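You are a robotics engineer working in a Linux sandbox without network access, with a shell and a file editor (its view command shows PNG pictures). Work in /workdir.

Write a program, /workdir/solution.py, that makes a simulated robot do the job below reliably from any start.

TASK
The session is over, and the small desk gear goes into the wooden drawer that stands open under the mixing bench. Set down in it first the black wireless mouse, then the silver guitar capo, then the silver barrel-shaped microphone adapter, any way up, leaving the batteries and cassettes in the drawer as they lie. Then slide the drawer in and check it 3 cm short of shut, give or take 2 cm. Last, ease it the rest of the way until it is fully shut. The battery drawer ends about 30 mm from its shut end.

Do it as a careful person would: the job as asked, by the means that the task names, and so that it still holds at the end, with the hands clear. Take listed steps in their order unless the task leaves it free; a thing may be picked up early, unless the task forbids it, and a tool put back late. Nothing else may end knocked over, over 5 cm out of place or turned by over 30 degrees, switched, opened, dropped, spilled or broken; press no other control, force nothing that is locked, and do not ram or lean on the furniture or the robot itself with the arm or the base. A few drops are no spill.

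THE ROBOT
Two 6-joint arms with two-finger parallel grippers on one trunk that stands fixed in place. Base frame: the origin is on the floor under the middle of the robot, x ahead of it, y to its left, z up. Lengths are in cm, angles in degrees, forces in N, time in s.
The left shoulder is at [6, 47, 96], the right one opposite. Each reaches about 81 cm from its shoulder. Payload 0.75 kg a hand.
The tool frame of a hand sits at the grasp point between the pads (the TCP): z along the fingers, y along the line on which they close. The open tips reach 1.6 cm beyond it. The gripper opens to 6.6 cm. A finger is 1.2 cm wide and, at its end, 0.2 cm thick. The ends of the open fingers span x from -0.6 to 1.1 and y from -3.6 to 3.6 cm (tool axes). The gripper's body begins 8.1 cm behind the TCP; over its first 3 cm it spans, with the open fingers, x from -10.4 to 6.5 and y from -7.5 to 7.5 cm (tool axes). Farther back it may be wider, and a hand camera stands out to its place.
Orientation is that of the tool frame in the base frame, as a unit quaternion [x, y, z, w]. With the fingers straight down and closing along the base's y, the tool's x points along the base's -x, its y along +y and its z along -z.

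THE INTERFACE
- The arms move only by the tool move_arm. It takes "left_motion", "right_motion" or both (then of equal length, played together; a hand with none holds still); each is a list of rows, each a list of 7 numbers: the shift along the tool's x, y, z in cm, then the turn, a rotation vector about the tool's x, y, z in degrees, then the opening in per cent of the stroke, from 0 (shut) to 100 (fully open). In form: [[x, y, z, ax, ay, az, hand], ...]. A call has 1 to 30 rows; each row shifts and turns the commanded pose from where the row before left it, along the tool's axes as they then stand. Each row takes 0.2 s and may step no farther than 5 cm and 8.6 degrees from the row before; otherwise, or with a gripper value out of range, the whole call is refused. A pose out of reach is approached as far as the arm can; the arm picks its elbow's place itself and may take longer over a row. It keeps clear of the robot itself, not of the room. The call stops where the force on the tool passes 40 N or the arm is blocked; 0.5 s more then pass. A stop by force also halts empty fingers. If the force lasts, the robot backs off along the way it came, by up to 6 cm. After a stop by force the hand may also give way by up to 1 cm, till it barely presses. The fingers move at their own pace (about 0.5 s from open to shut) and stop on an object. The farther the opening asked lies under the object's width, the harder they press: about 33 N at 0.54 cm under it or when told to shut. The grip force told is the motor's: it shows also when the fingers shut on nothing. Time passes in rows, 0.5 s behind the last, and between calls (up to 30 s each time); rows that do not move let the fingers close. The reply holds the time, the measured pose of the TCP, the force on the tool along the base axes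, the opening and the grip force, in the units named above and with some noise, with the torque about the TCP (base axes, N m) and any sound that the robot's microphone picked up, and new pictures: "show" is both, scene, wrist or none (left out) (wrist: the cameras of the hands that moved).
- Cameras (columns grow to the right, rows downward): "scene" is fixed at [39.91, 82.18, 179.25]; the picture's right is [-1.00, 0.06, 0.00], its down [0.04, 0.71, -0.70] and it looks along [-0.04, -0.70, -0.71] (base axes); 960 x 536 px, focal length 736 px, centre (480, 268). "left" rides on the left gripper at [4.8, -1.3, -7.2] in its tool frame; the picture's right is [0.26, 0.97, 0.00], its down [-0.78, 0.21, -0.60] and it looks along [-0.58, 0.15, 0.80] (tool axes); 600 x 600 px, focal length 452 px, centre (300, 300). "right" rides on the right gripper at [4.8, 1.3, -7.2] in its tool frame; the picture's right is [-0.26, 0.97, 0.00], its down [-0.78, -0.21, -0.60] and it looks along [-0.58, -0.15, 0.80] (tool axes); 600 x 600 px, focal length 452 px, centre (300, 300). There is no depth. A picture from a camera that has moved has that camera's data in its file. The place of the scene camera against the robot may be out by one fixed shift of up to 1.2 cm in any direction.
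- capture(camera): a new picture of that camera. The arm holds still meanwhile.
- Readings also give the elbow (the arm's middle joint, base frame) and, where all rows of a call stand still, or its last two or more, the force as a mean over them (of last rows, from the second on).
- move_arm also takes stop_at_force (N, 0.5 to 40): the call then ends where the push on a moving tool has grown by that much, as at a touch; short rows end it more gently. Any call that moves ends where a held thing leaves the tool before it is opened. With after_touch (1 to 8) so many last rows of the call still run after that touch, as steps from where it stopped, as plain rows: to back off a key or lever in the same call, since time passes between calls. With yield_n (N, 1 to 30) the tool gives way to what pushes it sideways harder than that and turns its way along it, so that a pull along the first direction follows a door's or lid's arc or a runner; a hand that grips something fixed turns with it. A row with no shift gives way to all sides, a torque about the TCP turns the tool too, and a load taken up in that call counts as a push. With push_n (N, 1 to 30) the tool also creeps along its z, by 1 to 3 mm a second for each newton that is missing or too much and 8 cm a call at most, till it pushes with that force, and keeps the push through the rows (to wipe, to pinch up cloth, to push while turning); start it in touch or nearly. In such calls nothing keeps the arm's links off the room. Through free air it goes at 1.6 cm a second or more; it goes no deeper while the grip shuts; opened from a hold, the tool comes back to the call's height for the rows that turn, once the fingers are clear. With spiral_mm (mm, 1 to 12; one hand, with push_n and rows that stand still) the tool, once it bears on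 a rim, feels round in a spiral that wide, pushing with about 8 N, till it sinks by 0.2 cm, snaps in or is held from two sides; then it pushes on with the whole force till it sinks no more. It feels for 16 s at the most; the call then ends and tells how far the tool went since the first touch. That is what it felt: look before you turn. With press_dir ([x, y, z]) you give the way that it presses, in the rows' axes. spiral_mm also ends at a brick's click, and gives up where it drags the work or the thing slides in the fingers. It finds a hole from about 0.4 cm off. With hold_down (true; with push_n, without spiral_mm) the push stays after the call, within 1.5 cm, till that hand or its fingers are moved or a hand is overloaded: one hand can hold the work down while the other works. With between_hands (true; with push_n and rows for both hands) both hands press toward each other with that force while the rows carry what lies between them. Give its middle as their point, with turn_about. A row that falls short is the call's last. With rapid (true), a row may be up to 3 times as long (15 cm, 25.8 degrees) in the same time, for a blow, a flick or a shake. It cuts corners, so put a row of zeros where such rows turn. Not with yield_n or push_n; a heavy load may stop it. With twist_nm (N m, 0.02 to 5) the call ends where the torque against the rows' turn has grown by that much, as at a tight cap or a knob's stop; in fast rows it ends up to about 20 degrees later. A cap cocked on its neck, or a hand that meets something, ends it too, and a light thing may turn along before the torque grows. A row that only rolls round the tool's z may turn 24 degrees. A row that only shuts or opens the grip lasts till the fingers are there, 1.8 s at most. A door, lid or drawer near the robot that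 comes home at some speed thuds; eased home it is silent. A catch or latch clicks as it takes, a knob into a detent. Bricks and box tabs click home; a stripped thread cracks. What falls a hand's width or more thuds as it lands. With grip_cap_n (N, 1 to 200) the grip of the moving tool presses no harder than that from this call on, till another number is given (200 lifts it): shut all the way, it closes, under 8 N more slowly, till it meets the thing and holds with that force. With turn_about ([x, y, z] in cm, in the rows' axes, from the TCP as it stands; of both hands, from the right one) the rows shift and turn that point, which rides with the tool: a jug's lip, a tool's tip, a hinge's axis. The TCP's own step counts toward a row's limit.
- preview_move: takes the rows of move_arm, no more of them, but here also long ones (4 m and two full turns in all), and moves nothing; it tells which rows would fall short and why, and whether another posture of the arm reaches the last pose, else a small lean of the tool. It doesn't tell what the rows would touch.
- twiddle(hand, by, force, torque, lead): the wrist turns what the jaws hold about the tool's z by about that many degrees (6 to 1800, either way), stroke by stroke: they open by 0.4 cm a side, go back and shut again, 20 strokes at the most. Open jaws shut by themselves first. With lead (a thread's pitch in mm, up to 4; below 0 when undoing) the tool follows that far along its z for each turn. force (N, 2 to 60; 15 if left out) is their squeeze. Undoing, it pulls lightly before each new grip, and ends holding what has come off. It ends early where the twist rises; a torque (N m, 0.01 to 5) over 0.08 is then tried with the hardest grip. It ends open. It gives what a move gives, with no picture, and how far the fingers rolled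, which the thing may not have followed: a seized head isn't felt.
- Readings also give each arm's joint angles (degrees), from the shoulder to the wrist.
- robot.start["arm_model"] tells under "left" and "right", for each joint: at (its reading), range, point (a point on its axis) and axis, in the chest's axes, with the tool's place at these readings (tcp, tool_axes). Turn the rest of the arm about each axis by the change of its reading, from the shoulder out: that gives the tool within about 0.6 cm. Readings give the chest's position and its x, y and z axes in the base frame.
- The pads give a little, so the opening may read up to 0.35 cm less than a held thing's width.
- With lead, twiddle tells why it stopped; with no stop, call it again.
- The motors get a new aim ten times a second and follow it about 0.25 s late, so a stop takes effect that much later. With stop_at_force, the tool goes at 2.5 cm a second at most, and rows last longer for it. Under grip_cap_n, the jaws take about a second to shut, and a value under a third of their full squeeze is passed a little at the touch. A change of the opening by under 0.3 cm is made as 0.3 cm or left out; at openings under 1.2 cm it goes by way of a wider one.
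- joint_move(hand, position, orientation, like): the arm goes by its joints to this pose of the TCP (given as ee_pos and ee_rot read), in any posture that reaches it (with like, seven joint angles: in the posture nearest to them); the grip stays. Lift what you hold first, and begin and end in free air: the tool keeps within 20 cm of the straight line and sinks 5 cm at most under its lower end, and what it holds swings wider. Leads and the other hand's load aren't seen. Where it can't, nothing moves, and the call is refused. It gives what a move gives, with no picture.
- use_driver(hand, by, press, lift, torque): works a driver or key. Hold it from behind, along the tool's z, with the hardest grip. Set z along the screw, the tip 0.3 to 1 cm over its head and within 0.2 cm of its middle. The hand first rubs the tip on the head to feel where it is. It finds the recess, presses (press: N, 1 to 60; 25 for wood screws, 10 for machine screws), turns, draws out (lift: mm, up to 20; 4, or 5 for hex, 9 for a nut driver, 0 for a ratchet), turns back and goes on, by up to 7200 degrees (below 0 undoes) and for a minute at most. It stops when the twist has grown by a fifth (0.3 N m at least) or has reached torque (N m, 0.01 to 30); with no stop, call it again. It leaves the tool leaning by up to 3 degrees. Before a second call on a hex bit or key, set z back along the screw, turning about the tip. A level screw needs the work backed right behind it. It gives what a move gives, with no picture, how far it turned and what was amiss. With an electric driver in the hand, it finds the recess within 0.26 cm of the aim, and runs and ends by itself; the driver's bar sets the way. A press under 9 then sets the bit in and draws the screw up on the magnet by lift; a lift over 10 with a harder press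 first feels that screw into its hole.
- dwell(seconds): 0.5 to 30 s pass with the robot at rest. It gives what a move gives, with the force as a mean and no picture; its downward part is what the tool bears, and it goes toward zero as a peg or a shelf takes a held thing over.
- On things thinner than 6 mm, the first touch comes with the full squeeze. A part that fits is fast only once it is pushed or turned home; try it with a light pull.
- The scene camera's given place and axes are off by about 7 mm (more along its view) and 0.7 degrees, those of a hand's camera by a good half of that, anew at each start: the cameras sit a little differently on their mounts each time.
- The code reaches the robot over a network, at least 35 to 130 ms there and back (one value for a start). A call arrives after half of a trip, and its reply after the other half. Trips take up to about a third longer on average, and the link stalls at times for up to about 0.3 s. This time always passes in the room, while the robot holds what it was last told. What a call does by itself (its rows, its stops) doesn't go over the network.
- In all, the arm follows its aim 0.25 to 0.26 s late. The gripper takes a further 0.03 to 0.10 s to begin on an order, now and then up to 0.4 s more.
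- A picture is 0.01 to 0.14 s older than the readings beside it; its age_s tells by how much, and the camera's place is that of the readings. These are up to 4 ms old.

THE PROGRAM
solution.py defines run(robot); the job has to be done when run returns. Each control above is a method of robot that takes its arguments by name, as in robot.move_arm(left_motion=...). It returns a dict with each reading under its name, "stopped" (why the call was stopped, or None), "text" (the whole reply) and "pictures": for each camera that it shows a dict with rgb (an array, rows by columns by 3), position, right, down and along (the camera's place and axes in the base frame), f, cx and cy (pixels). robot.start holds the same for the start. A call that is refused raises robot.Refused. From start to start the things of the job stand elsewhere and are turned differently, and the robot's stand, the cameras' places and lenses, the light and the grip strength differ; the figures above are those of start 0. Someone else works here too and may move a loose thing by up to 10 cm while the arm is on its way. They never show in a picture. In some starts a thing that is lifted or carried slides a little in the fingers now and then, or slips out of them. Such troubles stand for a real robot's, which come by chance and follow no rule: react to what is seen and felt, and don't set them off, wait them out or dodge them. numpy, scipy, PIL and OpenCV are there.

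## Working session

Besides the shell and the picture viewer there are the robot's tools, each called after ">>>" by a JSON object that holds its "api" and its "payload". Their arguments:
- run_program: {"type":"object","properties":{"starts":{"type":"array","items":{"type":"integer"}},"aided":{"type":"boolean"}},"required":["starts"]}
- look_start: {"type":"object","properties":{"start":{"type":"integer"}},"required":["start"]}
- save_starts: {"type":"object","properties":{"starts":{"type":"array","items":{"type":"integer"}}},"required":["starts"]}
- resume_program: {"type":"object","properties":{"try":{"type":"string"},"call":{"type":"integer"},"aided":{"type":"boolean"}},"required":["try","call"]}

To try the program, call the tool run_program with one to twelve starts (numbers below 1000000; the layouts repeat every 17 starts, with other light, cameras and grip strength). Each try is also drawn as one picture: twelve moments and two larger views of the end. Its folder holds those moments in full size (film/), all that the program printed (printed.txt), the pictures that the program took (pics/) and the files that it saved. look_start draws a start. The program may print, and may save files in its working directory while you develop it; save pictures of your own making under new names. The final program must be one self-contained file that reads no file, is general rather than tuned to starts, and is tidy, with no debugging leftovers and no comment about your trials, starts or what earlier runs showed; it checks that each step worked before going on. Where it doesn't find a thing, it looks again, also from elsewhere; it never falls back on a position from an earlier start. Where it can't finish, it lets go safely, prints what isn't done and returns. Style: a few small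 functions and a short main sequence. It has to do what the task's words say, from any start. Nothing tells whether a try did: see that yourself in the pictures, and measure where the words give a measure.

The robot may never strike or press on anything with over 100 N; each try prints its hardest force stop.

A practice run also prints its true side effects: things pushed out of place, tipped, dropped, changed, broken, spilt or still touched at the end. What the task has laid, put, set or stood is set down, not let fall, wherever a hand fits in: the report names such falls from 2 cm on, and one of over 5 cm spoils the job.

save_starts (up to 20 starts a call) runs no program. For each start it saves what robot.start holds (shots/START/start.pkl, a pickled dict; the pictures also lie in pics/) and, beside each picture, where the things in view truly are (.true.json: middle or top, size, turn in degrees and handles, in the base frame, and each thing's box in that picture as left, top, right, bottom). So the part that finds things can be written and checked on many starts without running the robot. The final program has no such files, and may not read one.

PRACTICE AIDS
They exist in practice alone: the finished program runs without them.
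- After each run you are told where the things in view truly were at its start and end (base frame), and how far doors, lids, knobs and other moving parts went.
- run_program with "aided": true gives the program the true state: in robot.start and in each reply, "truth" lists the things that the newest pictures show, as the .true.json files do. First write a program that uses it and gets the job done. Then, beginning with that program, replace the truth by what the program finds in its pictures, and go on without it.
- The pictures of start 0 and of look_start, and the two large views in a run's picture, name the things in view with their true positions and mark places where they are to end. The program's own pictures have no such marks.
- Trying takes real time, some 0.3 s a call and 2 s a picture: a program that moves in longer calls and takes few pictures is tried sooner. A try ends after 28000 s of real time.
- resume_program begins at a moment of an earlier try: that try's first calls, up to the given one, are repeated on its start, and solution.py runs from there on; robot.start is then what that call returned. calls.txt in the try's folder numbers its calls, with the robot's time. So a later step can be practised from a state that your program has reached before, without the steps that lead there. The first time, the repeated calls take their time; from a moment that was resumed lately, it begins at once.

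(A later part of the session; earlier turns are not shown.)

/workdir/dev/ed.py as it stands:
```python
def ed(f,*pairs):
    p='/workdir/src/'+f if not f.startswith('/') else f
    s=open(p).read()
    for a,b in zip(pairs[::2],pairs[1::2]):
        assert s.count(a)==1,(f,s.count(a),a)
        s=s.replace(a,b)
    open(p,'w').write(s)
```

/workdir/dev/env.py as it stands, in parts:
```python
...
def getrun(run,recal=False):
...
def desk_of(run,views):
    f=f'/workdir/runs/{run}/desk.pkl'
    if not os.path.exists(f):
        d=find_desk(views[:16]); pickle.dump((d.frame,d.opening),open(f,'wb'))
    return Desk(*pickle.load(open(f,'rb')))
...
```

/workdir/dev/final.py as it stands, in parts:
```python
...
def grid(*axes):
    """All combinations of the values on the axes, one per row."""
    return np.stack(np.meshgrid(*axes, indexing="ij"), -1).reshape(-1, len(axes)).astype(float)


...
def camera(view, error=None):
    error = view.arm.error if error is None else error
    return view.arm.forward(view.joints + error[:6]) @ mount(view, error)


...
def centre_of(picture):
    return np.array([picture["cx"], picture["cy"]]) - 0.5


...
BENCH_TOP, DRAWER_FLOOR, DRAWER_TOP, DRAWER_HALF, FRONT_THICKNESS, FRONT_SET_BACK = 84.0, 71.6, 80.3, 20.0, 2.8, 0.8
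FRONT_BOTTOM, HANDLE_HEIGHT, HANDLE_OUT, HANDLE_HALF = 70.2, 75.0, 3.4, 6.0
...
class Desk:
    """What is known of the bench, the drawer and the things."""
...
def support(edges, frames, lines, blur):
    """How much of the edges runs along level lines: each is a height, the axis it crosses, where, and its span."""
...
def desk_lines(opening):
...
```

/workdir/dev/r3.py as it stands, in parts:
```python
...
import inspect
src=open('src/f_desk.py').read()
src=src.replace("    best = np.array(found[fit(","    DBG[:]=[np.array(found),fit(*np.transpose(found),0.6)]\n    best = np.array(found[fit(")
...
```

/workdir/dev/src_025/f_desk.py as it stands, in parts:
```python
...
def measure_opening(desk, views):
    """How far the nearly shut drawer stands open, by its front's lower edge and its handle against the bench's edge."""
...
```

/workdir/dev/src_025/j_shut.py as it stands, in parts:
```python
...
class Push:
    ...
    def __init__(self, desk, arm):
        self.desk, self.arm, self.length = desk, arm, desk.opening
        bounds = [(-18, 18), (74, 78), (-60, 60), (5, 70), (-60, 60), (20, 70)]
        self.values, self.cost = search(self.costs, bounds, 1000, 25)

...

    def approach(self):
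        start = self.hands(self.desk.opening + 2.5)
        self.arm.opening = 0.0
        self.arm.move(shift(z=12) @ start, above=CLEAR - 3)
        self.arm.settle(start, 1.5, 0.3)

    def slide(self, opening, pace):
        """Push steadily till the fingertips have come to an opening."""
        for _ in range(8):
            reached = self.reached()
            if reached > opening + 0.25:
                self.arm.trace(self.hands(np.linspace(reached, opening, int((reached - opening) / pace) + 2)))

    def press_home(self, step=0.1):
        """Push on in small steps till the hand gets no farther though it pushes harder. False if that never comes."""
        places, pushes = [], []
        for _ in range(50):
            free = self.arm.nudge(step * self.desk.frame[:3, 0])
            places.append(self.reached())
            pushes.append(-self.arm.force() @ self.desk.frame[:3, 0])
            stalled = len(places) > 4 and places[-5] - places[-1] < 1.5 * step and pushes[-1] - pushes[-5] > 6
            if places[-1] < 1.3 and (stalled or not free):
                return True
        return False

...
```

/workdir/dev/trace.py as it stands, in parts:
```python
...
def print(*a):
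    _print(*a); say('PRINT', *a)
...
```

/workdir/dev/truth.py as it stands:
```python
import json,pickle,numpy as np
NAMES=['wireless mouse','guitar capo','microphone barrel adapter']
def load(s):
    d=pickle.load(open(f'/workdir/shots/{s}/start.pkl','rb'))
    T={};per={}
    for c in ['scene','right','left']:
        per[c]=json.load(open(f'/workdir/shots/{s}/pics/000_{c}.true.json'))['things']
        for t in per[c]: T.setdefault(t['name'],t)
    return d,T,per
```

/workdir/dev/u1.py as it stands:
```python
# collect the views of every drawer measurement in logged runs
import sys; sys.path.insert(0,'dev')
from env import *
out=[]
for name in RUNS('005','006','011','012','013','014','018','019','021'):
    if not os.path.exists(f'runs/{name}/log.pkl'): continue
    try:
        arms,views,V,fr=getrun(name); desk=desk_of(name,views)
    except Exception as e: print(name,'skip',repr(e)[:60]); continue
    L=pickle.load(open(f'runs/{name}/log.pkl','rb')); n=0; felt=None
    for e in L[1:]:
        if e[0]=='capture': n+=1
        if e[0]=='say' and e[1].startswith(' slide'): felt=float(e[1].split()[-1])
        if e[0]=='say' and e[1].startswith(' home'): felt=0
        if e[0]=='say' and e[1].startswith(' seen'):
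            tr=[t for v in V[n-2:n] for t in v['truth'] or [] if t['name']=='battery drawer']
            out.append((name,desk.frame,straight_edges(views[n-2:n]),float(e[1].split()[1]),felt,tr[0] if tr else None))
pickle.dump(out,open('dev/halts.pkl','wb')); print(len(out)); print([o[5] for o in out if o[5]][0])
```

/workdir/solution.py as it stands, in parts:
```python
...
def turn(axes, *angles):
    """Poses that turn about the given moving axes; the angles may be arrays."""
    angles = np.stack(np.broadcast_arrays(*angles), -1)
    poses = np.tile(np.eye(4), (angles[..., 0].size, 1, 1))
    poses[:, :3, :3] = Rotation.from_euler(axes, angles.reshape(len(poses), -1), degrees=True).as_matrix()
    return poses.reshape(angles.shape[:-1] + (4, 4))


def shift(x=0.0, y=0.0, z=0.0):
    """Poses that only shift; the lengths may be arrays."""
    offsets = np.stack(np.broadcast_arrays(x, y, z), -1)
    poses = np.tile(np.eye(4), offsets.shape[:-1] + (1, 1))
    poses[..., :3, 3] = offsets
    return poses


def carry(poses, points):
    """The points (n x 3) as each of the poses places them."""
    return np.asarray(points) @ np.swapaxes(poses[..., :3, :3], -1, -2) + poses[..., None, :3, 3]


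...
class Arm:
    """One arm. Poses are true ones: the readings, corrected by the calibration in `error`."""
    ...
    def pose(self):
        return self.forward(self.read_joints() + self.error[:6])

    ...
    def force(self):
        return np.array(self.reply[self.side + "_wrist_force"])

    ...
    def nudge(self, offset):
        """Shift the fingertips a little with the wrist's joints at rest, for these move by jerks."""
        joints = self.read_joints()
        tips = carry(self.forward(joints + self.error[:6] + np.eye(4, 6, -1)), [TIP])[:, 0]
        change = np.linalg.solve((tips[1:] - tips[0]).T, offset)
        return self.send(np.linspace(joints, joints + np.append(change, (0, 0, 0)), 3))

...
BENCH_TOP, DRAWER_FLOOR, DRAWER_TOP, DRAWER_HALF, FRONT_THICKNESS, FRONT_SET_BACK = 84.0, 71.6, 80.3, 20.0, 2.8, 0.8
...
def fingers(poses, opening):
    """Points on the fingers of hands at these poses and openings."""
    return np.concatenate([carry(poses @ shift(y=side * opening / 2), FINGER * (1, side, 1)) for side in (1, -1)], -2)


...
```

```bash
cd /workdir && export OMP_NUM_THREADS=1 && python - <<'E'
import pickle, numpy as np
L=pickle.load(open('runs/026_start143/log.pkl','rb'))
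for e in L:
    if e[0]=='move_arm' and e[2].get('stopped'): print(e[2]['text'][:900]); print('--')
fr,op=pickle.load(open('runs/026_start143/desk.pkl','rb')); print(repr(fr),op); print(repr(np.load('runs/026_start143/cal.npy')))
E
grep -h " home " runs/*/out.txt | awk '{print $4,$5,$6,$7,$8,$9}' | tr '\n' ';'; cat src/d_world.py | head -80
```

```text
t: 614.7
left_ee_pos: [28.59, 50.83, 108.22]
left_ee_rot: [0.016, 0.998, 0.017, 0.052]
left_wrist_force: [-1.0, -0.7, 0.0]
left_moment: [-0.03, -0.02, -0.01]
left_width: 6.56
left_grip_force: 0.0
left_joint angles: [-8.8, -28.5, 0.0, 113.0, -1.0, 89.3, -10.7]
left_elbow: [-2.99, 45.6, 125.2]
right_ee_pos: [59.7, -20.41, 76.38]
right_ee_rot: [-0.003, 0.878, 0.004, 0.479]
right_wrist_force: [-16.3, -5.7, 8.2]
right_moment: [-0.05, -0.21, -0.35]
right_width: 0.0
right_grip_force: 0.0
right_joint angles: [35.6, 49.9, 0.0, 91.8, -113.1, 31.5, 137.5]
right_elbow: [27.81, -31.38, 110.79]
right joints allow a turn about the tool's z of: [30.0, -310.0]
chest position: [-0.01, -0.02, 96.02]
chest axes: [[1.0, 0.0001, 0.0001], [-0.0001, 1.0, 0.0], [-0.0001, 0.0, 1.0]]
stops so far: 1, the hardest at 58 N
stopped in row 3 (right hand): the force on the tool passed its limit at 58 N (the readings are
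--
array([[ 9.99997477e-01,  2.24651300e-03,  0.00000000e+00,
         6.01932480e+01],
       [-2.24651300e-03,  9.99997477e-01,  0.00000000e+00,
        -7.99972965e+00],
       [ 0.00000000e+00,  0.00000000e+00,  1.00000000e+00,
         0.00000000e+00],
       [ 0.00000000e+00,  0.00000000e+00,  0.00000000e+00,
         1.00000000e+00]]) 21.93676782537159
array([[ 1.24939494, -0.09742729, -0.11764051, -3.69188879, -1.22449808,
        -1.16220705,  0.08985954,  0.16165308, -0.53661013, -0.36276801,
        -0.25376743, -0.13915996],
       [-1.1182435 , -0.09506183, -0.0066187 ,  3.59873047, -1.14757108,
        -1.54362046, -0.13248113,  0.2396913 ,  0.07636755, -0.46018221,
        -0.23615519, -0.06049236]])
True -0.13 [-30.2 21.6 13.6] ;True -0.09 [-1.2 -2.7 0.8] ;True -0.23 [ 2.5 4. -1.9];True -0.01 [ 1. 2.5 -1.6];True 0.03 [-29.2 -18.3 12.7] ;True 0.12 [ 0.3 -4.5 0.6];True -0.01 [-4.1 -1.5 3.3] ;True -0.12 [-1.7 -0.6 -0.7] ;True -0.08 [-26.3 -17.4 13.3] ;True -0.24 [-2.9 -2.4 1.9] ;True -0.14 [-29.2 -10.3 14.5] ;True 0.01 [-29.2 -11.7 17.4] ;True -0.12 [-27.6 11. 12.5] ;True -0.07 [-29.3 17.7 11.6] ;True 0.47 [-2. 0.7 0.5] ;True -0.39 [-29.1 -1.4 13.5] ;True -0.08 [-2.8 1.8 2.4] ;True 0.15 [-28.1 17.1 12.1] ;True -0.10 [-28.8 -16.3 11.7] ;True -0.03 [-1.3 1.3 -0.1] ;True 0.22 [-2.7 2. 1.3] ;True -0.08 [-26.8 -18.1 13.4] ;True -0.22 [-32.3 12.4 15.7] ;True -0.19 [-27.4 -18. 12.9] ;True -0.22 [-2. -0.4 1.5] ;True -0.10 [-3.3 1.8 2. ];True -0.14 [-29.7 12.9 13.3] ;True -0.25 [-26.2 -3.5 11.1] ;True -0.16 [-32.8 -15.7 14.8] ;True -0.04 [-10.4 4. 4.3] ;True -0.25 [-15. -5. 7.7] ;True -0.21 [-32.8 -17.2 15.5] ;True -0.09 [-9.8 4.4 6.3] ;True -0.19 [-16.3 -5.7 8.2] ;True -0.40 [-25.4 -5.3 11. ];

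# ---------------------------------------------------------------- shapes

Solid = namedtuple("Solid", "pose box")  # a box is its spans along x, y and z
Grip = namedtuple("Grip", "x y heading width play")  # its middle, closing line, width and leeway along the thing
# A thing's frame lies on what it rests on. likeness: the least match that counts as seeing it; skew and roll: how far
# the fingers may well be off square; yields: the share of that skew by which it turns as they shut.
Thing = namedtuple("Thing", "name height likeness skew roll yields rim solids grips")


def rim_of(corners):
    """Points round a top view: x, y, the outward normal and how far in the side is rounded there."""
    rows = []
    for (x, y, rounding), following in zip(corners, np.roll(corners, -1, 0)):
        edge = following[:2] - (x, y)
        count, normal = int(np.hypot(*edge) / 0.7) + 1, edge[::-1] * (1, -1) / np.hypot(*edge)
        rows += [(*(x, y) + edge * (i + 0.5) / count, *normal, rounding) for i in range(count)]
    return np.array(rows)


def oval(half_x, half_y):
    angles = np.linspace(0, 2 * np.pi, 40, endpoint=False)
    circle = np.c_[np.cos(angles), np.sin(angles)]
    corners = np.sign(circle) * np.abs(circle) ** 0.84 * (half_x, half_y)
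    return np.c_[corners, 0.7 * np.hypot(*corners.T)]


def slab(xs, ys, height, pose=np.eye(4)):
    return Solid(pose, [xs, ys, (0, height)])


MOUSE = Thing(
    "mouse", height=3.0, likeness=0.55, skew=20, roll=12, yields=0.25,
    rim=rim_of(oval(2.65, 4.6)),
    solids=[slab((-x, x), (-y, y), z) for x, y, z in [(2.75, 1.5, 2.3), (2.3, 3.0, 2.6), (1.4, 4.5, 3.0)]],
    grips=[Grip(0, 0, 0, 5.5, 0.0)])
CAPO = Thing(
    "capo", height=1.2, likeness=0.55, skew=18, roll=8, yields=1.0,
    rim=rim_of([(x, y, 0.26) for x, y in [(3.35, -3), (3.35, 2.95), (-3.3, 2.95), (-3.3, 1.7), (2.25, 1.7),
                                          (2.25, -1.35), (-2.1, -0.3), (-2.3, -1.1), (2.25, -2.2), (2.25, -3)]]),
    solids=[slab((-3.35, 3.35), (1.7, 3), 1.2), slab((2.3, 3.35), (-3, 3), 1.2),
            slab((-2.35, 2.35), (-0.45, 0.45), 1.2, shift(0.05, -1.3) @ turn("Z", -13.7))],
    grips=[Grip(0.3, 0.6, 90, 4.8, 1.2), Grip(-0.5, 2.35, 90, 1.25, 1.2), Grip(2.82, 0.2, 0, 1.05, 0.3)])
ADAPTER = Thing(
    "adapter", height=1.8, likeness=0.45, skew=24, roll=18, yields=1.0,
    rim=rim_of([(-3.5, -0.88, 0.88), (3.5, -0.88, 0.15), (3.5, 0.88, 0.88), (-3.5, 0.88, 0.15)]),
    solids=[slab((-3.5, 3.5), (-0.9, 0.9), 1.8)],
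    grips=[Grip(0, 0, 90, 1.8, 1.0)])
THINGS = [MOUSE, CAPO, ADAPTER]

BENCH_TOP, DRAWER_FLOOR, DRAWER_TOP, DRAWER_HALF, FRONT_THICKNESS, FRONT_SET_BACK = 84.0, 71.6, 80.3, 20.0, 2.8, 0.8
FRONT_BOTTOM, HANDLE_HEIGHT, HANDLE_OUT, HANDLE_HALF = 70.2, 75.0, 3.4, 6.0
WORK_AREA = [(1.2, 24.5), (-32, 42)]
CLUTTER = 27.0  # from this far in, the bench carries other gear
DECK = Solid(np.eye(4), [(-60, 18.5), (-63, 63), (0, 83.5)])

TIP = np.array([0.5, 0.0, 1.6])
FINGER = np.array([(x, y, 1.6 - back) for back in (0, 0.7, 1.4, 2.2, 3, 4, 5.2, 6.6, 9)
                   for x in np.linspace(max(-0.37 * back, -2.7), min(1 + 0.35 * back, 2.8), 2 + (back > 1))
                   for y in (0, min(0.25 + 0.36 * back, 2.6))])
HAND_BODY = np.vstack([grid((-2.5, 2), np.linspace(-7.5, 7.5, 7), (-10.3, -8.1)), grid((-4, 3), (-3, 3), (-20, -14)),
                       grid((4, 6.5), (-2.6, 2.6), (-9.6, -7.2)), grid((-11, -7), (-2.4, 2.4), (-14, -10.5))])


def fingers(poses, opening):
    """Points on the fingers of hands at these poses and openings."""
    return np.concatenate([carry(poses @ shift(y=side * opening / 2), FINGER * (1, side, 1)) for side in (1, -1)], -2)


def outline(thing, margin=0.0):
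    return np.vstack([carry(pose, block(*np.add(box, (-margin, margin)), 1.5)) for pose, box in thing.solids])


def placed(thing, pose):
    return [Solid(pose @ part, box) for part, box in thing.solids]


def gap(points, solids):
    """How far each set of points keeps from the solids; below 0 it cuts into one."""
```

```bash
cd /workdir && cat dev/final_025.py > solution.py && cat >> solution.py <<'E'


def run(robot):
    arm = Arm(robot, "right")
    arm.error = np.array([-1.1182435, -0.09506183, -0.0066187, 3.59873047, -1.14757108, -1.54362046, -0.13248113, 0.2396913, 0.07636755, -0.46018221, -0.23615519, -0.06049236])
    arm.opening = 0.0
    frame = shift(60.193, -8.0) @ turn("Z", -0.13)
    def say():
        at = FRONT_SET_BACK - carry(np.linalg.inv(frame), fingers(arm.pose(), 0.0))[:, 0].max()
        tr = [t["now"] for t in arm.reply.get("truth") or [] if t["name"] == "battery drawer"]
        print("%.2f" % at, arm.force(), arm.reply.get("stopped") and arm.reply["stopped"][:90], tr)
    print(robot.start["left_ee_pos"], robot.start["right_ee_pos"], robot.start["right_joint angles"])
    say()
    for _ in range(30):
        free = arm.nudge(0.1 * frame[:3, 0])
        say()
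        if not free:
            break
E
sed -n 268,290p runs/025_start143/calls.txt | head -1; head -3 runs/025_start143/calls.txt
```

```text
268 557.4 s move_arm
1 4.2 s move_arm
2 9.5 s move_arm
3 10.5 s move_arm
```

>>> {"api": "resume_program", "payload": {"try": "025_start143", "call": 277}}

```text
start 143: the program ran to its end; ended at 615 s after 20 calls; force stops 1, the hardest at 49 N; side effects: drawer cells is still touched; picture: runs/027_start143/film.png
truly, at the start (base frame, cm): wireless mouse middle [65.3, 13.3, 85.5], turned -124.0 degrees; battery drawer tray top [59.8, -8.0, 71.6], turned -90.0 degrees; guitar capo middle [66.8, -9.7, 84.6], turned 71.0 degrees; microphone barrel adapter middle [65.3, -19.7, 84.9], turned 169.0 degrees; battery drawer middle [54.0, -8.0, 73.6], slid to 22.0 (shut 0.0, open 30.0); rechargeable cell middle [44.5, -6.2, 72.3], turned -81.0 degrees; rechargeable cell middle [47.9, -5.7, 72.3], turned -81.0 degrees; rechargeable cell middle [51.0, -6.0, 72.3], turned -93.0 degrees; rechargeable cell middle [44.7, 1.3, 72.3], turned -90.0 degrees; rechargeable cell middle [54.2, -5.7, 72.3], turned -83.0 degrees; rechargeable cell middle [47.9, 1.2, 72.3], turned -81.0 degrees; rechargeable cell middle [57.2, -6.2, 72.3], turned -85.0 degrees; rechargeable cell middle [51.5, 1.3, 72.3], turned -94.0 degrees; rechargeable cell middle [54.4, 1.2, 72.3], turned -99.0 degrees; rechargeable cell middle [44.8, 7.7, 72.3], turned -94.0 degrees; rechargeable cell middle [57.9, 0.7, 72.3], turned -97.0 degrees
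truly, at the end (base frame, cm): battery drawer middle [76.0, -8.0, 73.6], slid to -0.0 (shut 0.0, open 30.0); cassette middle [90.5, -13.0, 84.5], turned -86.0 degrees; loop foot button middle [90.4, -26.5, 88.6], slid to -0.0 (shut 0.0, open 0.4); arranger keyboard pitch bend lever middle [49.0, -55.0, 74.1], turned to -0.0 degrees (shut 0.0, open 42.0); loop clear button middle [90.2, -31.2, 88.6], slid to -0.0 (shut 0.0, open 0.4); jack coupler middle [80.5, -49.0, 84.7], turned -76.0 degrees; arranger keyboard record button middle [63.0, -57.5, 76.9], slid to -0.0 (shut 0.0, open 0.3); looper pedal middle [93.5, -29.0, 85.9], turned -93.0 degrees; arranger keyboard next voice button middle [69.0, -57.5, 76.9], slid to -0.0 (shut 0.0, open 0.3); looper power switch middle [93.6, -28.5, 88.5], turned to -7.0 degrees (shut -7.0, open 7.0); recorder stop button middle [90.3, -2.4, 89.8], slid to -0.0 (shut 0.0, open 0.3); arranger keyboard playback button middle [63.0, -62.3, 76.9], slid to -0.0 (shut 0.0, open 0.3); recorder fast forward button middle [90.3, 0.3, 89.8], slid to -0.0 (shut 0.0, open 0.3); arranger keyboard octave two c key middle [48.7, -61.2, 74.3], turned to -0.0 degrees (shut 0.0, open 3.0); arranger keyboard octave two c sharp key middle [51.7, -62.5, 75.2], turned to -0.0 degrees (shut 0.0, open 3.0); arranger keyboard transpose button middle [69.0, -62.3, 76.9], slid to -0.0 (shut 0.0, open 0.3)
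truly, parts that move: battery drawer slides from 0 (shut) to 300 (open) mm: 220 at the start, -0 to 220 on the way, -0 at the end; arranger keyboard pitch bend lever turns from 0 (shut) to 42 (open) degrees: -0 at the start, -0 to -0 on the way, -0 at the end; arranger keyboard octave two c key turns from 0 (shut) to 3 (open) degrees: -0 at the start, -0 to -0 on the way, -0 at the end; arranger keyboard octave two c sharp key turns from 0 (shut) to 3 (open) degrees: -0 at the start, -0 to -0 on the way, -0 at the end; arranger keyboard octave two e key turns from 0 (shut) to 3 (open) degrees: -0 at the start, -0 to -0 on the way, -0 at the end; arranger keyboard octave two d sharp key turns from 0 (shut) to 3 (open) degrees: -0 at the start, -0 to -0 on the way, -0 at the end; arranger keyboard octave two f key turns from 0 (shut) to 3 (open) degrees: -0 at the start, -0 to -0 on the way, -0 at the end; arranger keyboard octave two f sharp key turns from 0 (shut) to 3 (open) degrees: -0 at the start, -0 to -0 on the way, -0 at the end
[28.9, 51.05, 108.24] [58.14, -20.44, 76.3] [36.3, 48.1, 0.0, 95.4, -114.5, 31.2, 137.3]
1.39 [-28.4 -12.1  13.1] None []
1.20 [-18.3  -2.8   9.1] None []
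1.23 [-18.9  -4.1   9.9] None []
1.16 [-22.5  -7.4  13.1] None []
1.16 [-21.8  -7.6  14.1] None []
1.08 [-27.1 -12.1  13.5] None []
1.01 [-28.4 -12.   12.8] None []
0.83 [-29.5 -11.5  12.2] None []
0.79 [-28.1 -10.7  14.1] None []
0.72 [-28.   -8.4  13.4] None []
0.53 [-27.9 -12.9  14.9] None []
0.46 [-27.  -11.9  13.3] None []
0.31 [-29.  -13.   12.7] None []
0.26 [-29.9 -12.3  12.1] None []
0.22 [-27.4 -10.1  11.4] None []
-0.02 [-29.4 -12.5  12.2] None []
-0.11 [-29.3 -12.7  13.1] None []
-0.14 [-29.1 -13.1  12.1] None []
-0.15 [-27.3 -11.   11.3] None []
-0.25 [-33.4 -11.7  14.8] None []
-0.22 [-5.8 -0.4  2.5] stopped in row 3 (right hand): the force on the tool passed its limit at 49 N (the reading []
```

```bash
cd /workdir && export OMP_NUM_THREADS=1 && cp dev/final_025.py solution.py && cat dev/env.py && sed -i "s/'018','019','021')/'018','019','021','023','024','026')/" dev/u1.py && time python dev/u1.py
```

```text
import sys,glob,time; sys.path.insert(0,'/workdir/dev')
from scipy.optimize import minimize
import os
for _f in sorted(glob.glob(os.environ.get('SRC','/workdir/src')+'/[a-y]_*.py')): exec(compile(open(_f).read(),_f,'exec'))
from truth import load,NAMES
np.set_printoptions(precision=1,suppress=True,linewidth=170)
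def true_desk(T):
    tr=T['battery drawer tray']
    desk=Desk(shift(*tr['top'][:2])@turn('Z',tr['yaw']+90),22.0)
    desk.contents=[Solid(desk.frame,[(-16.5,0),(-0.9,19),(0,DRAWER_FLOOR+1.4)])]
    for th,n in zip(THINGS,NAMES):
        if n in T: desk.poses[th.name]=shift(*T[n]['centre'][:2],84.0)@turn('Z',T[n]['yaw'])
    return desk
def ypr(P):
    a=Rotation.from_matrix(P[:3,:3]@np.diag([-1,1,-1])).as_euler('ZXY',degrees=True); return np.array([a[0],-a[2],a[1]])
import pickle
from logs import readlog,sheet
def getrun(run,recal=False):
    start,V=readlog(run)
    class R: pass
    R.start=start
    arms=[Arm(R,x) for x in('left','right')]; views=[]
    for v in V:
        if v['side']=='scene': views.append(None); continue
        a=arms[v['side']=='right']; a.reply=v['reply']; views.append(View(a,a.read_joints(),a.width(),v['picture']))
    f=f'/workdir/runs/{run}/cal.npy'
    if recal or not os.path.exists(f):
        calibrate(arms,views[:16]); np.save(f,[a.error for a in arms])
    arms[0].error,arms[1].error=np.load(f)
    s=int(run.split('start')[1])%17; tr=load(s)[1]['battery drawer tray']
    return arms,views,V,shift(*tr['top'][:2])@turn('Z',tr['yaw']+90)
def RUNS(*p): return [os.path.basename(x) for q in (p or ('005','006')) for x in sorted(glob.glob(f'/workdir/runs/{q}*'))]
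def tpose(v,thing):
    n=NAMES[THINGS.index(thing)]
    for t in v['truth'] or []:
        if t['name']==n: return shift(*t['centre'][:2],84.0 if t['centre'][2]>82 else DRAWER_FLOOR)@turn('Z',t['yaw']),t
    return None,None

def desk_of(run,views):
    f=f'/workdir/runs/{run}/desk.pkl'
    if not os.path.exists(f):
        d=find_desk(views[:16]); pickle.dump((d.frame,d.opening),open(f,'wb'))
    return Desk(*pickle.load(open(f,'rb')))
import warnings; warnings.simplefilter('ignore')
def draw(v,items,gamma=0.7):
    im=(255*(v.picture['rgb']/255)**gamma).astype(np.uint8)
    for th,p,c in items:
        T=(np.linalg.inv(p)@camera(v))[None]; q,n=silhouette(th,T[:,:3,3])
        for x in project(v,q,T)[0]:
            if np.abs(x).max()<3000: cv2.circle(im,tuple(x.round().astype(int)),2,c,-1)
    return im
70
{'name': 'battery drawer', 'centre': [62.8, -18.0, 73.6], 'handles': [[44.1, -18.0, 75.0]], 'moves': 'slides', 'axis': [-1.0, 0.0, 0.0], 'now': 3.27, 'shut_open': [0.0, 30.0]}
real	0m8.041s
user	0m4.794s
sys	0m2.288s
```

```bash
cd /workdir && export OMP_NUM_THREADS=1 && cat > dev/u10.py <<'E'
import sys; sys.path.insert(0,'dev')
from env import *
D=pickle.load(open('dev/halts.pkl','rb'))
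slips, openings = grid(np.arange(-1, 1.01, 0.1), np.arange(-1, 10, 0.1)).T
front = FRONT_SET_BACK - openings
P=[]
for name,frame,edges,seen,felt,tr in D:
    S=lambda lines,b=0.25: support(edges,frame@shift(slips),lines,b)
    H=lambda lo,hi: S([(HANDLE_HEIGHT, 0, front - HANDLE_OUT + side, lo, hi) for side in (-0.45, 0.45)])
    P.append((S([(FRONT_BOTTOM, 0, front, -DRAWER_HALF, DRAWER_HALF)]), H(-6,6), S(desk_lines(0)[0]), H(-12.5,-7)+H(7,12.5),
      S([(DRAWER_TOP,0,np.where(front<0,front,99),-23,23)])))
for w in [(1,3,1,0,0),(1,3,1,-1,0),(1,3,1,-2,0),(1,3,1,-3,0),(1,2,1,-1.5,0),(1,3,1,-2,0.5),(1,3,1,-2,1),(0.5,3,1,-2,0)]:
    rows=[]; err=[]
    for p,(name,frame,edges,seen,felt,tr) in zip(P,D):
        f=np.dot(w,p)-20*slips**2; o=openings[f.argmax()]; ref=tr['now'] if tr else felt
        g=np.where(np.abs(openings-ref)>0.7,f,0); good=f[np.abs(openings-ref)<=0.7].max()
        rows.append((good-g.max(),name,ref,openings[g.argmax()],good)); err.append((o-ref,ref>0.5))
    err=np.array(err); h=err[:,1]>0
    print(w,'halt',err[h,0].min().round(1),err[h,0].max().round(1),'shut',err[~h,0].min().round(1),err[~h,0].max().round(1))
    for r in sorted(rows)[:4]: print('   margin %.1f %s ref %.1f rival %.1f of %.0f'%r)
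E
python dev/u10.py
```

```text
(1, 3, 1, 0, 0) halt -4.5 0.2 shut -0.7 0.1
   margin -4.1 026_start145 ref 3.6 rival -0.9 of 77
   margin -0.9 024_start131 ref 3.4 rival 2.6 of 70
   margin -0.6 026_start145 ref -0.0 rival -0.7 of 63
   margin 1.6 021_start111 ref 3.5 rival 2.5 of 80
(1, 3, 1, -1, 0) halt -0.8 0.2 shut -0.7 0.1
   margin -1.9 024_start131 ref 3.4 rival 2.6 of 68
   margin -0.6 026_start145 ref -0.0 rival -0.7 of 63
   margin 0.8 026_start145 ref 3.6 rival 2.4 of 77
   margin 1.6 021_start111 ref 3.5 rival 2.5 of 80
(1, 3, 1, -2, 0) halt -0.8 0.3 shut -0.7 0.1
   margin -2.9 024_start131 ref 3.4 rival 2.6 of 65
   margin -0.6 026_start145 ref -0.0 rival -0.7 of 63
   margin 0.8 026_start145 ref 3.6 rival 2.4 of 77
   margin 1.6 021_start111 ref 3.5 rival 2.5 of 80
(1, 3, 1, -3, 0) halt -0.8 0.3 shut -0.7 0.1
   margin -3.8 024_start131 ref 3.4 rival 2.6 of 63
   margin -0.6 026_start145 ref -0.0 rival -0.7 of 63
   margin 0.8 026_start145 ref 3.6 rival 2.4 of 77
   margin 1.6 024_start137 ref 0.0 rival -0.7 of 70
(1, 2, 1, -1.5, 0) halt -0.8 0.3 shut -0.7 0.1
   margin -1.1 024_start131 ref 3.4 rival 2.6 of 57
   margin -1.0 021_start111 ref 3.5 rival 2.7 of 67
   margin -0.6 026_start145 ref -0.0 rival -0.7 of 54
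   margin 0.8 026_start145 ref 3.6 rival 2.4 of 65
(1, 3, 1, -2, 0.5) halt -0.9 0.3 shut -0.7 0.1
   margin -3.1 024_start131 ref 3.4 rival 2.5 of 71
   margin -0.6 026_start145 ref -0.0 rival -0.7 of 63
   margin 0.8 026_start145 ref 3.6 rival 2.7 of 91
   margin 1.6 021_start111 ref 3.5 rival 2.6 of 89
(1, 3, 1, -2, 1) halt -0.9 0.3 shut -0.7 0.1
   margin -3.5 024_start131 ref 3.4 rival 2.5 of 77
   margin -0.6 026_start145 ref -0.0 rival -0.7 of 63
   margin 0.8 026_start145 ref 3.6 rival 2.7 of 106
   margin 1.0 013_start26 ref 0.0 rival 0.9 of 72
(0.5, 3, 1, -2, 0) halt -0.9 0.3 shut -0.8 0.2
   margin -5.2 024_start131 ref 3.4 rival 2.5 of 59
   margin -2.1 012_start18 ref 0.0 rival -0.8 of 70
   margin -0.6 026_start145 ref -0.0 rival -0.7 of 55
   margin 0.0 023_start120 ref -0.0 rival -0.7 of 62
```

```bash
cd /workdir && export OMP_NUM_THREADS=1 && cat > dev/u11.py <<'E'
import sys; sys.path.insert(0,'dev')
from env import *
tiles=[]
for name,which,op in [('024_start131',0,3.4),('026_start145',0,3.5),('026_start145',1,0.0),('021_start111',0,3.5)]:
    arms,views,V,fr=getrun(name); desk=desk_of(name,views)
    L=pickle.load(open(f'runs/{name}/log.pkl','rb')); n=0; ns=[]
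    for e in L[1:]:
        if e[0]=='capture': n+=1
        if e[0]=='say' and e[1].startswith(' seen'): ns.append(n)
    n=ns[which]; row=[]
    for v in views[n-2:n]:
        im=(255*(v.picture['rgb']/255)**0.6).astype(np.uint8).copy()
        front=FRONT_SET_BACK-op
        for (x,z,h),c in [((0,84,30),(255,0,0)),((0,81,30),(255,128,0)),((front,FRONT_BOTTOM,20),(0,255,0)),((front,DRAWER_TOP,20),(0,255,255)),((front-3.4-.45,75,6),(255,0,255)),((front-3.4+.45,75,6),(255,0,255))]:
            P=carry(np.linalg.inv(camera(v))@desk.frame,[(x,y,z) for y in np.linspace(-h,h,9)])
            for p in P:
                if p[2]>0: cv2.circle(im,tuple((p[:2]/p[2]*v.picture['f']+centre_of(v.picture)).round().astype(int)),2,c,-1)
        row.append(im)
    tiles.append(np.vstack(row))
cv2.imwrite('dev/m1.png',cv2.resize(np.hstack(tiles),None,fx=0.8,fy=0.8,interpolation=cv2.INTER_AREA)[...,::-1])
E
python dev/u11.py
```

```text
(no output)
```

View /workdir/dev/m1.png

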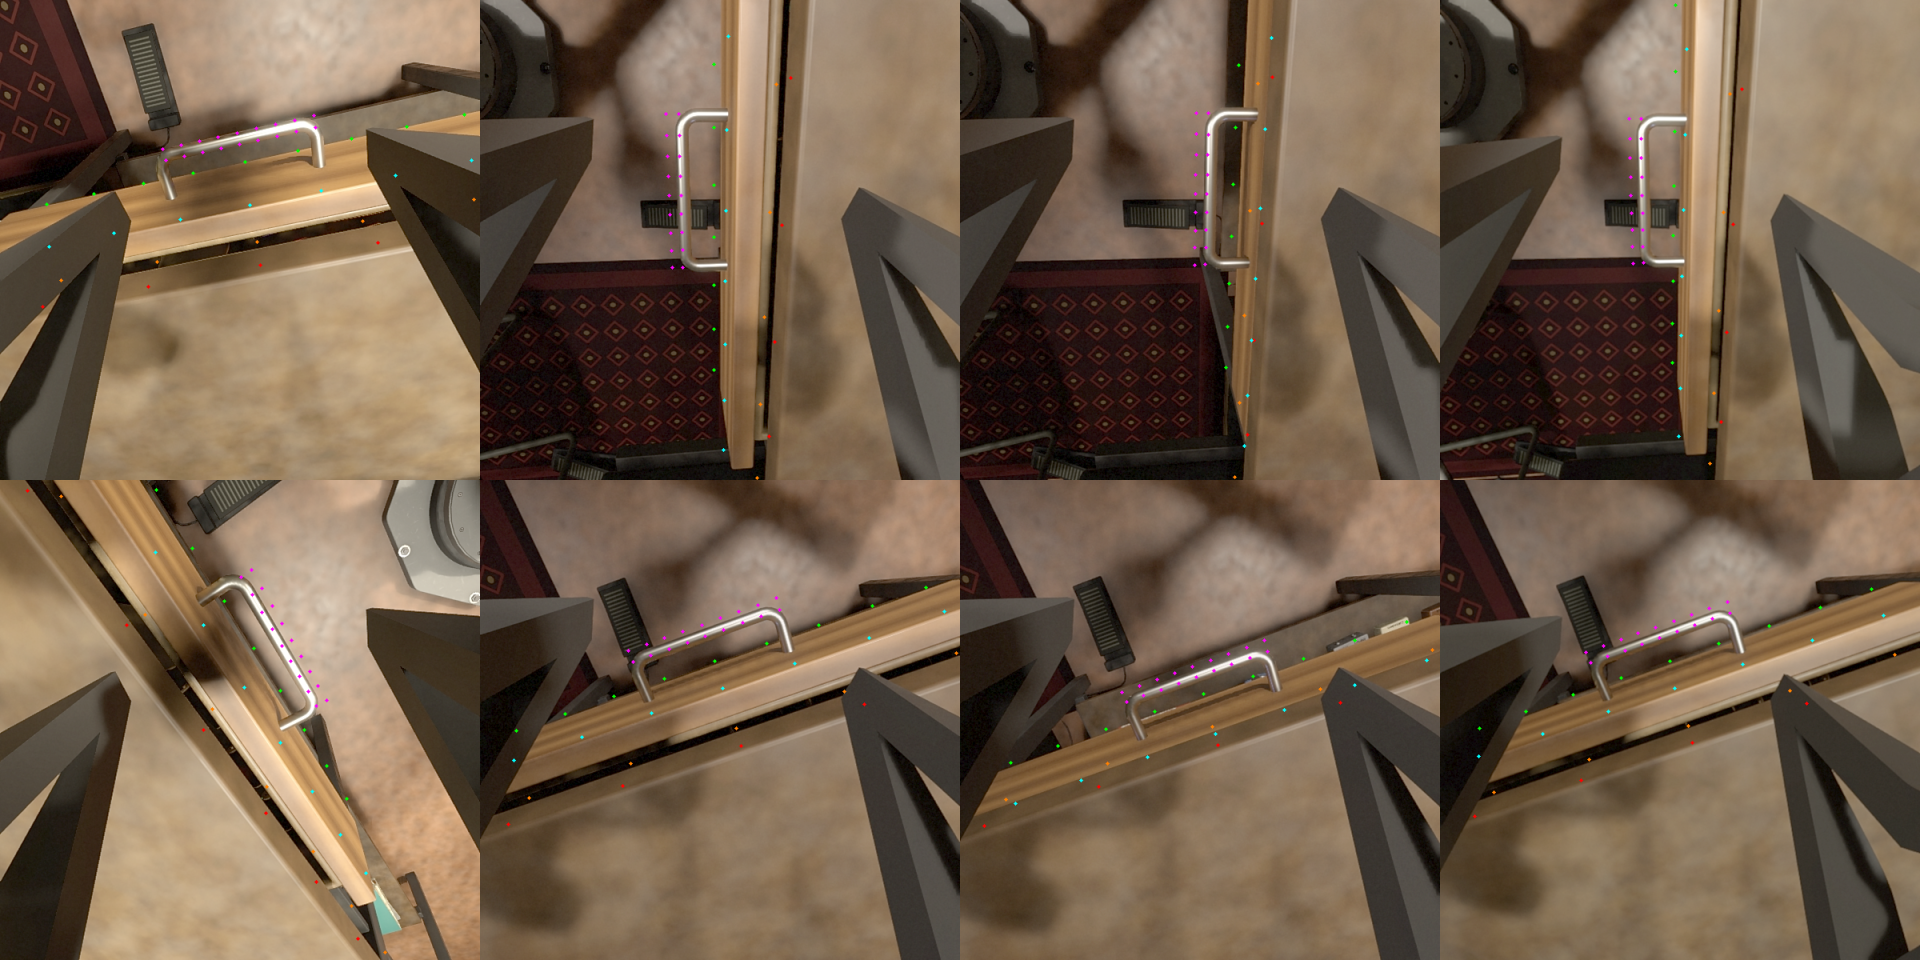

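```bash
cd /workdir && export OMP_NUM_THREADS=1 && python - <<'E'
import sys; sys.path.insert(0,'dev')
from ed import ed
ed('f_desk.py',
'''    front = FRONT_SET_BACK - openings
    lines = [(FRONT_BOTTOM, 0, front, -DRAWER_HALF, DRAWER_HALF), *desk_lines(0)[0]]
    handle = [(HANDLE_HEIGHT, 0, front - HANDLE_OUT + side, -HANDLE_HALF, HANDLE_HALF) for side in (-0.45, 0.45)]
    edges, frames = straight_edges(views), desk.frame @ shift(slips)
    fits = support(edges, frames, lines, 0.25) + 3 * support(edges, frames, handle, 0.25) - 20 * slips**2
    return openings[fits.argmax()]
''',
'''    edges, frames, front = straight_edges(views), desk.frame @ shift(slips), FRONT_SET_BACK - openings
    fits = support(edges, frames, [(FRONT_BOTTOM, 0, front, -DRAWER_HALF, DRAWER_HALF), *desk_lines(0)[0]], 0.25)
    for weight, *span in [(3, -HANDLE_HALF, HANDLE_HALF), (-1.5, -13, -7), (-1.5, 7, 13)]:  # the handle has ends
        bar = [(HANDLE_HEIGHT, 0, front - HANDLE_OUT + side, *span) for side in (-0.45, 0.45)]
        fits += weight * support(edges, frames, bar, 0.25)
    return openings[(fits - 20 * slips**2).argmax()]
''')
ed('j_shut.py',
'''        self.desk, self.arm, self.length = desk, arm, desk.opening
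''',
'''        self.desk, self.arm, self.length = desk, arm, desk.opening
        self.drag = 0.0  # the push that the drawer takes to slide
''',
'''    def approach(self):
''',
'''    def pressure(self):
        return -self.arm.force() @ self.desk.frame[:3, 0]

    def approach(self):
''',
'''int((reached - opening) / pace) + 2)))
''',
'''int((reached - opening) / pace) + 2)))
                self.drag = max(self.drag, self.pressure())
''',
'''        """Push on in small steps till the hand gets no farther though it pushes harder. False if that never comes."""
''',
'''        """Push on in small steps till the hand stalls, pushing harder than sliding takes. False if that never comes."""
''',
'''            pushes.append(-self.arm.force() @ self.desk.frame[:3, 0])
            stalled = len(places) > 4 and places[-5] - places[-1] < 1.5 * step and pushes[-1] - pushes[-5] > 6
            if places[-1] < 1.3 and (stalled or not free):
''',
'''            pushes.append(self.pressure())
            still = len(places) > 4 and places[-5] - places[-1] < 1.5 * step
            if places[-1] < 1.3 and (not free or still and pushes[-1] > max(pushes[-5] + 6, self.drag + 4)):
''')
E
cat > dev/u12.py <<'E'
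import sys; sys.path.insert(0,'dev')
from env import *
D=pickle.load(open('dev/halts.pkl','rb'))
r=[]
for name,frame,edges,seen,felt,tr in D:
    straight_edges=lambda v: edges
    o=measure_opening(Desk(frame,3),None); ref=tr['now'] if tr else felt
    r.append((o-ref,ref>0.5))
r=np.array(r); h=r[:,1]>0
print(np.sort(r[h,0]).round(1)); print(np.sort(r[~h,0]).round(1))
E
python dev/u12.py; awk 'length>120' src/*.py
```

```text
Traceback (most recent call last):
  File "/workdir/dev/u12.py", line 7, in <module>
    o=measure_opening(Desk(frame,3),None); ref=tr['now'] if tr else felt
  File "/workdir/src/f_desk.py", line 79, in measure_opening
    edges, frames, front = straight_edges(views), desk.frame @ shift(slips), FRONT_SET_BACK - openings
                           ~~~~~~~~~~~~~~^^^^^^^
  File "/workdir/src/f_desk.py", line 9, in straight_edges
    for view in views:
                ^^^^^
TypeError: 'NoneType' object is not iterable
```

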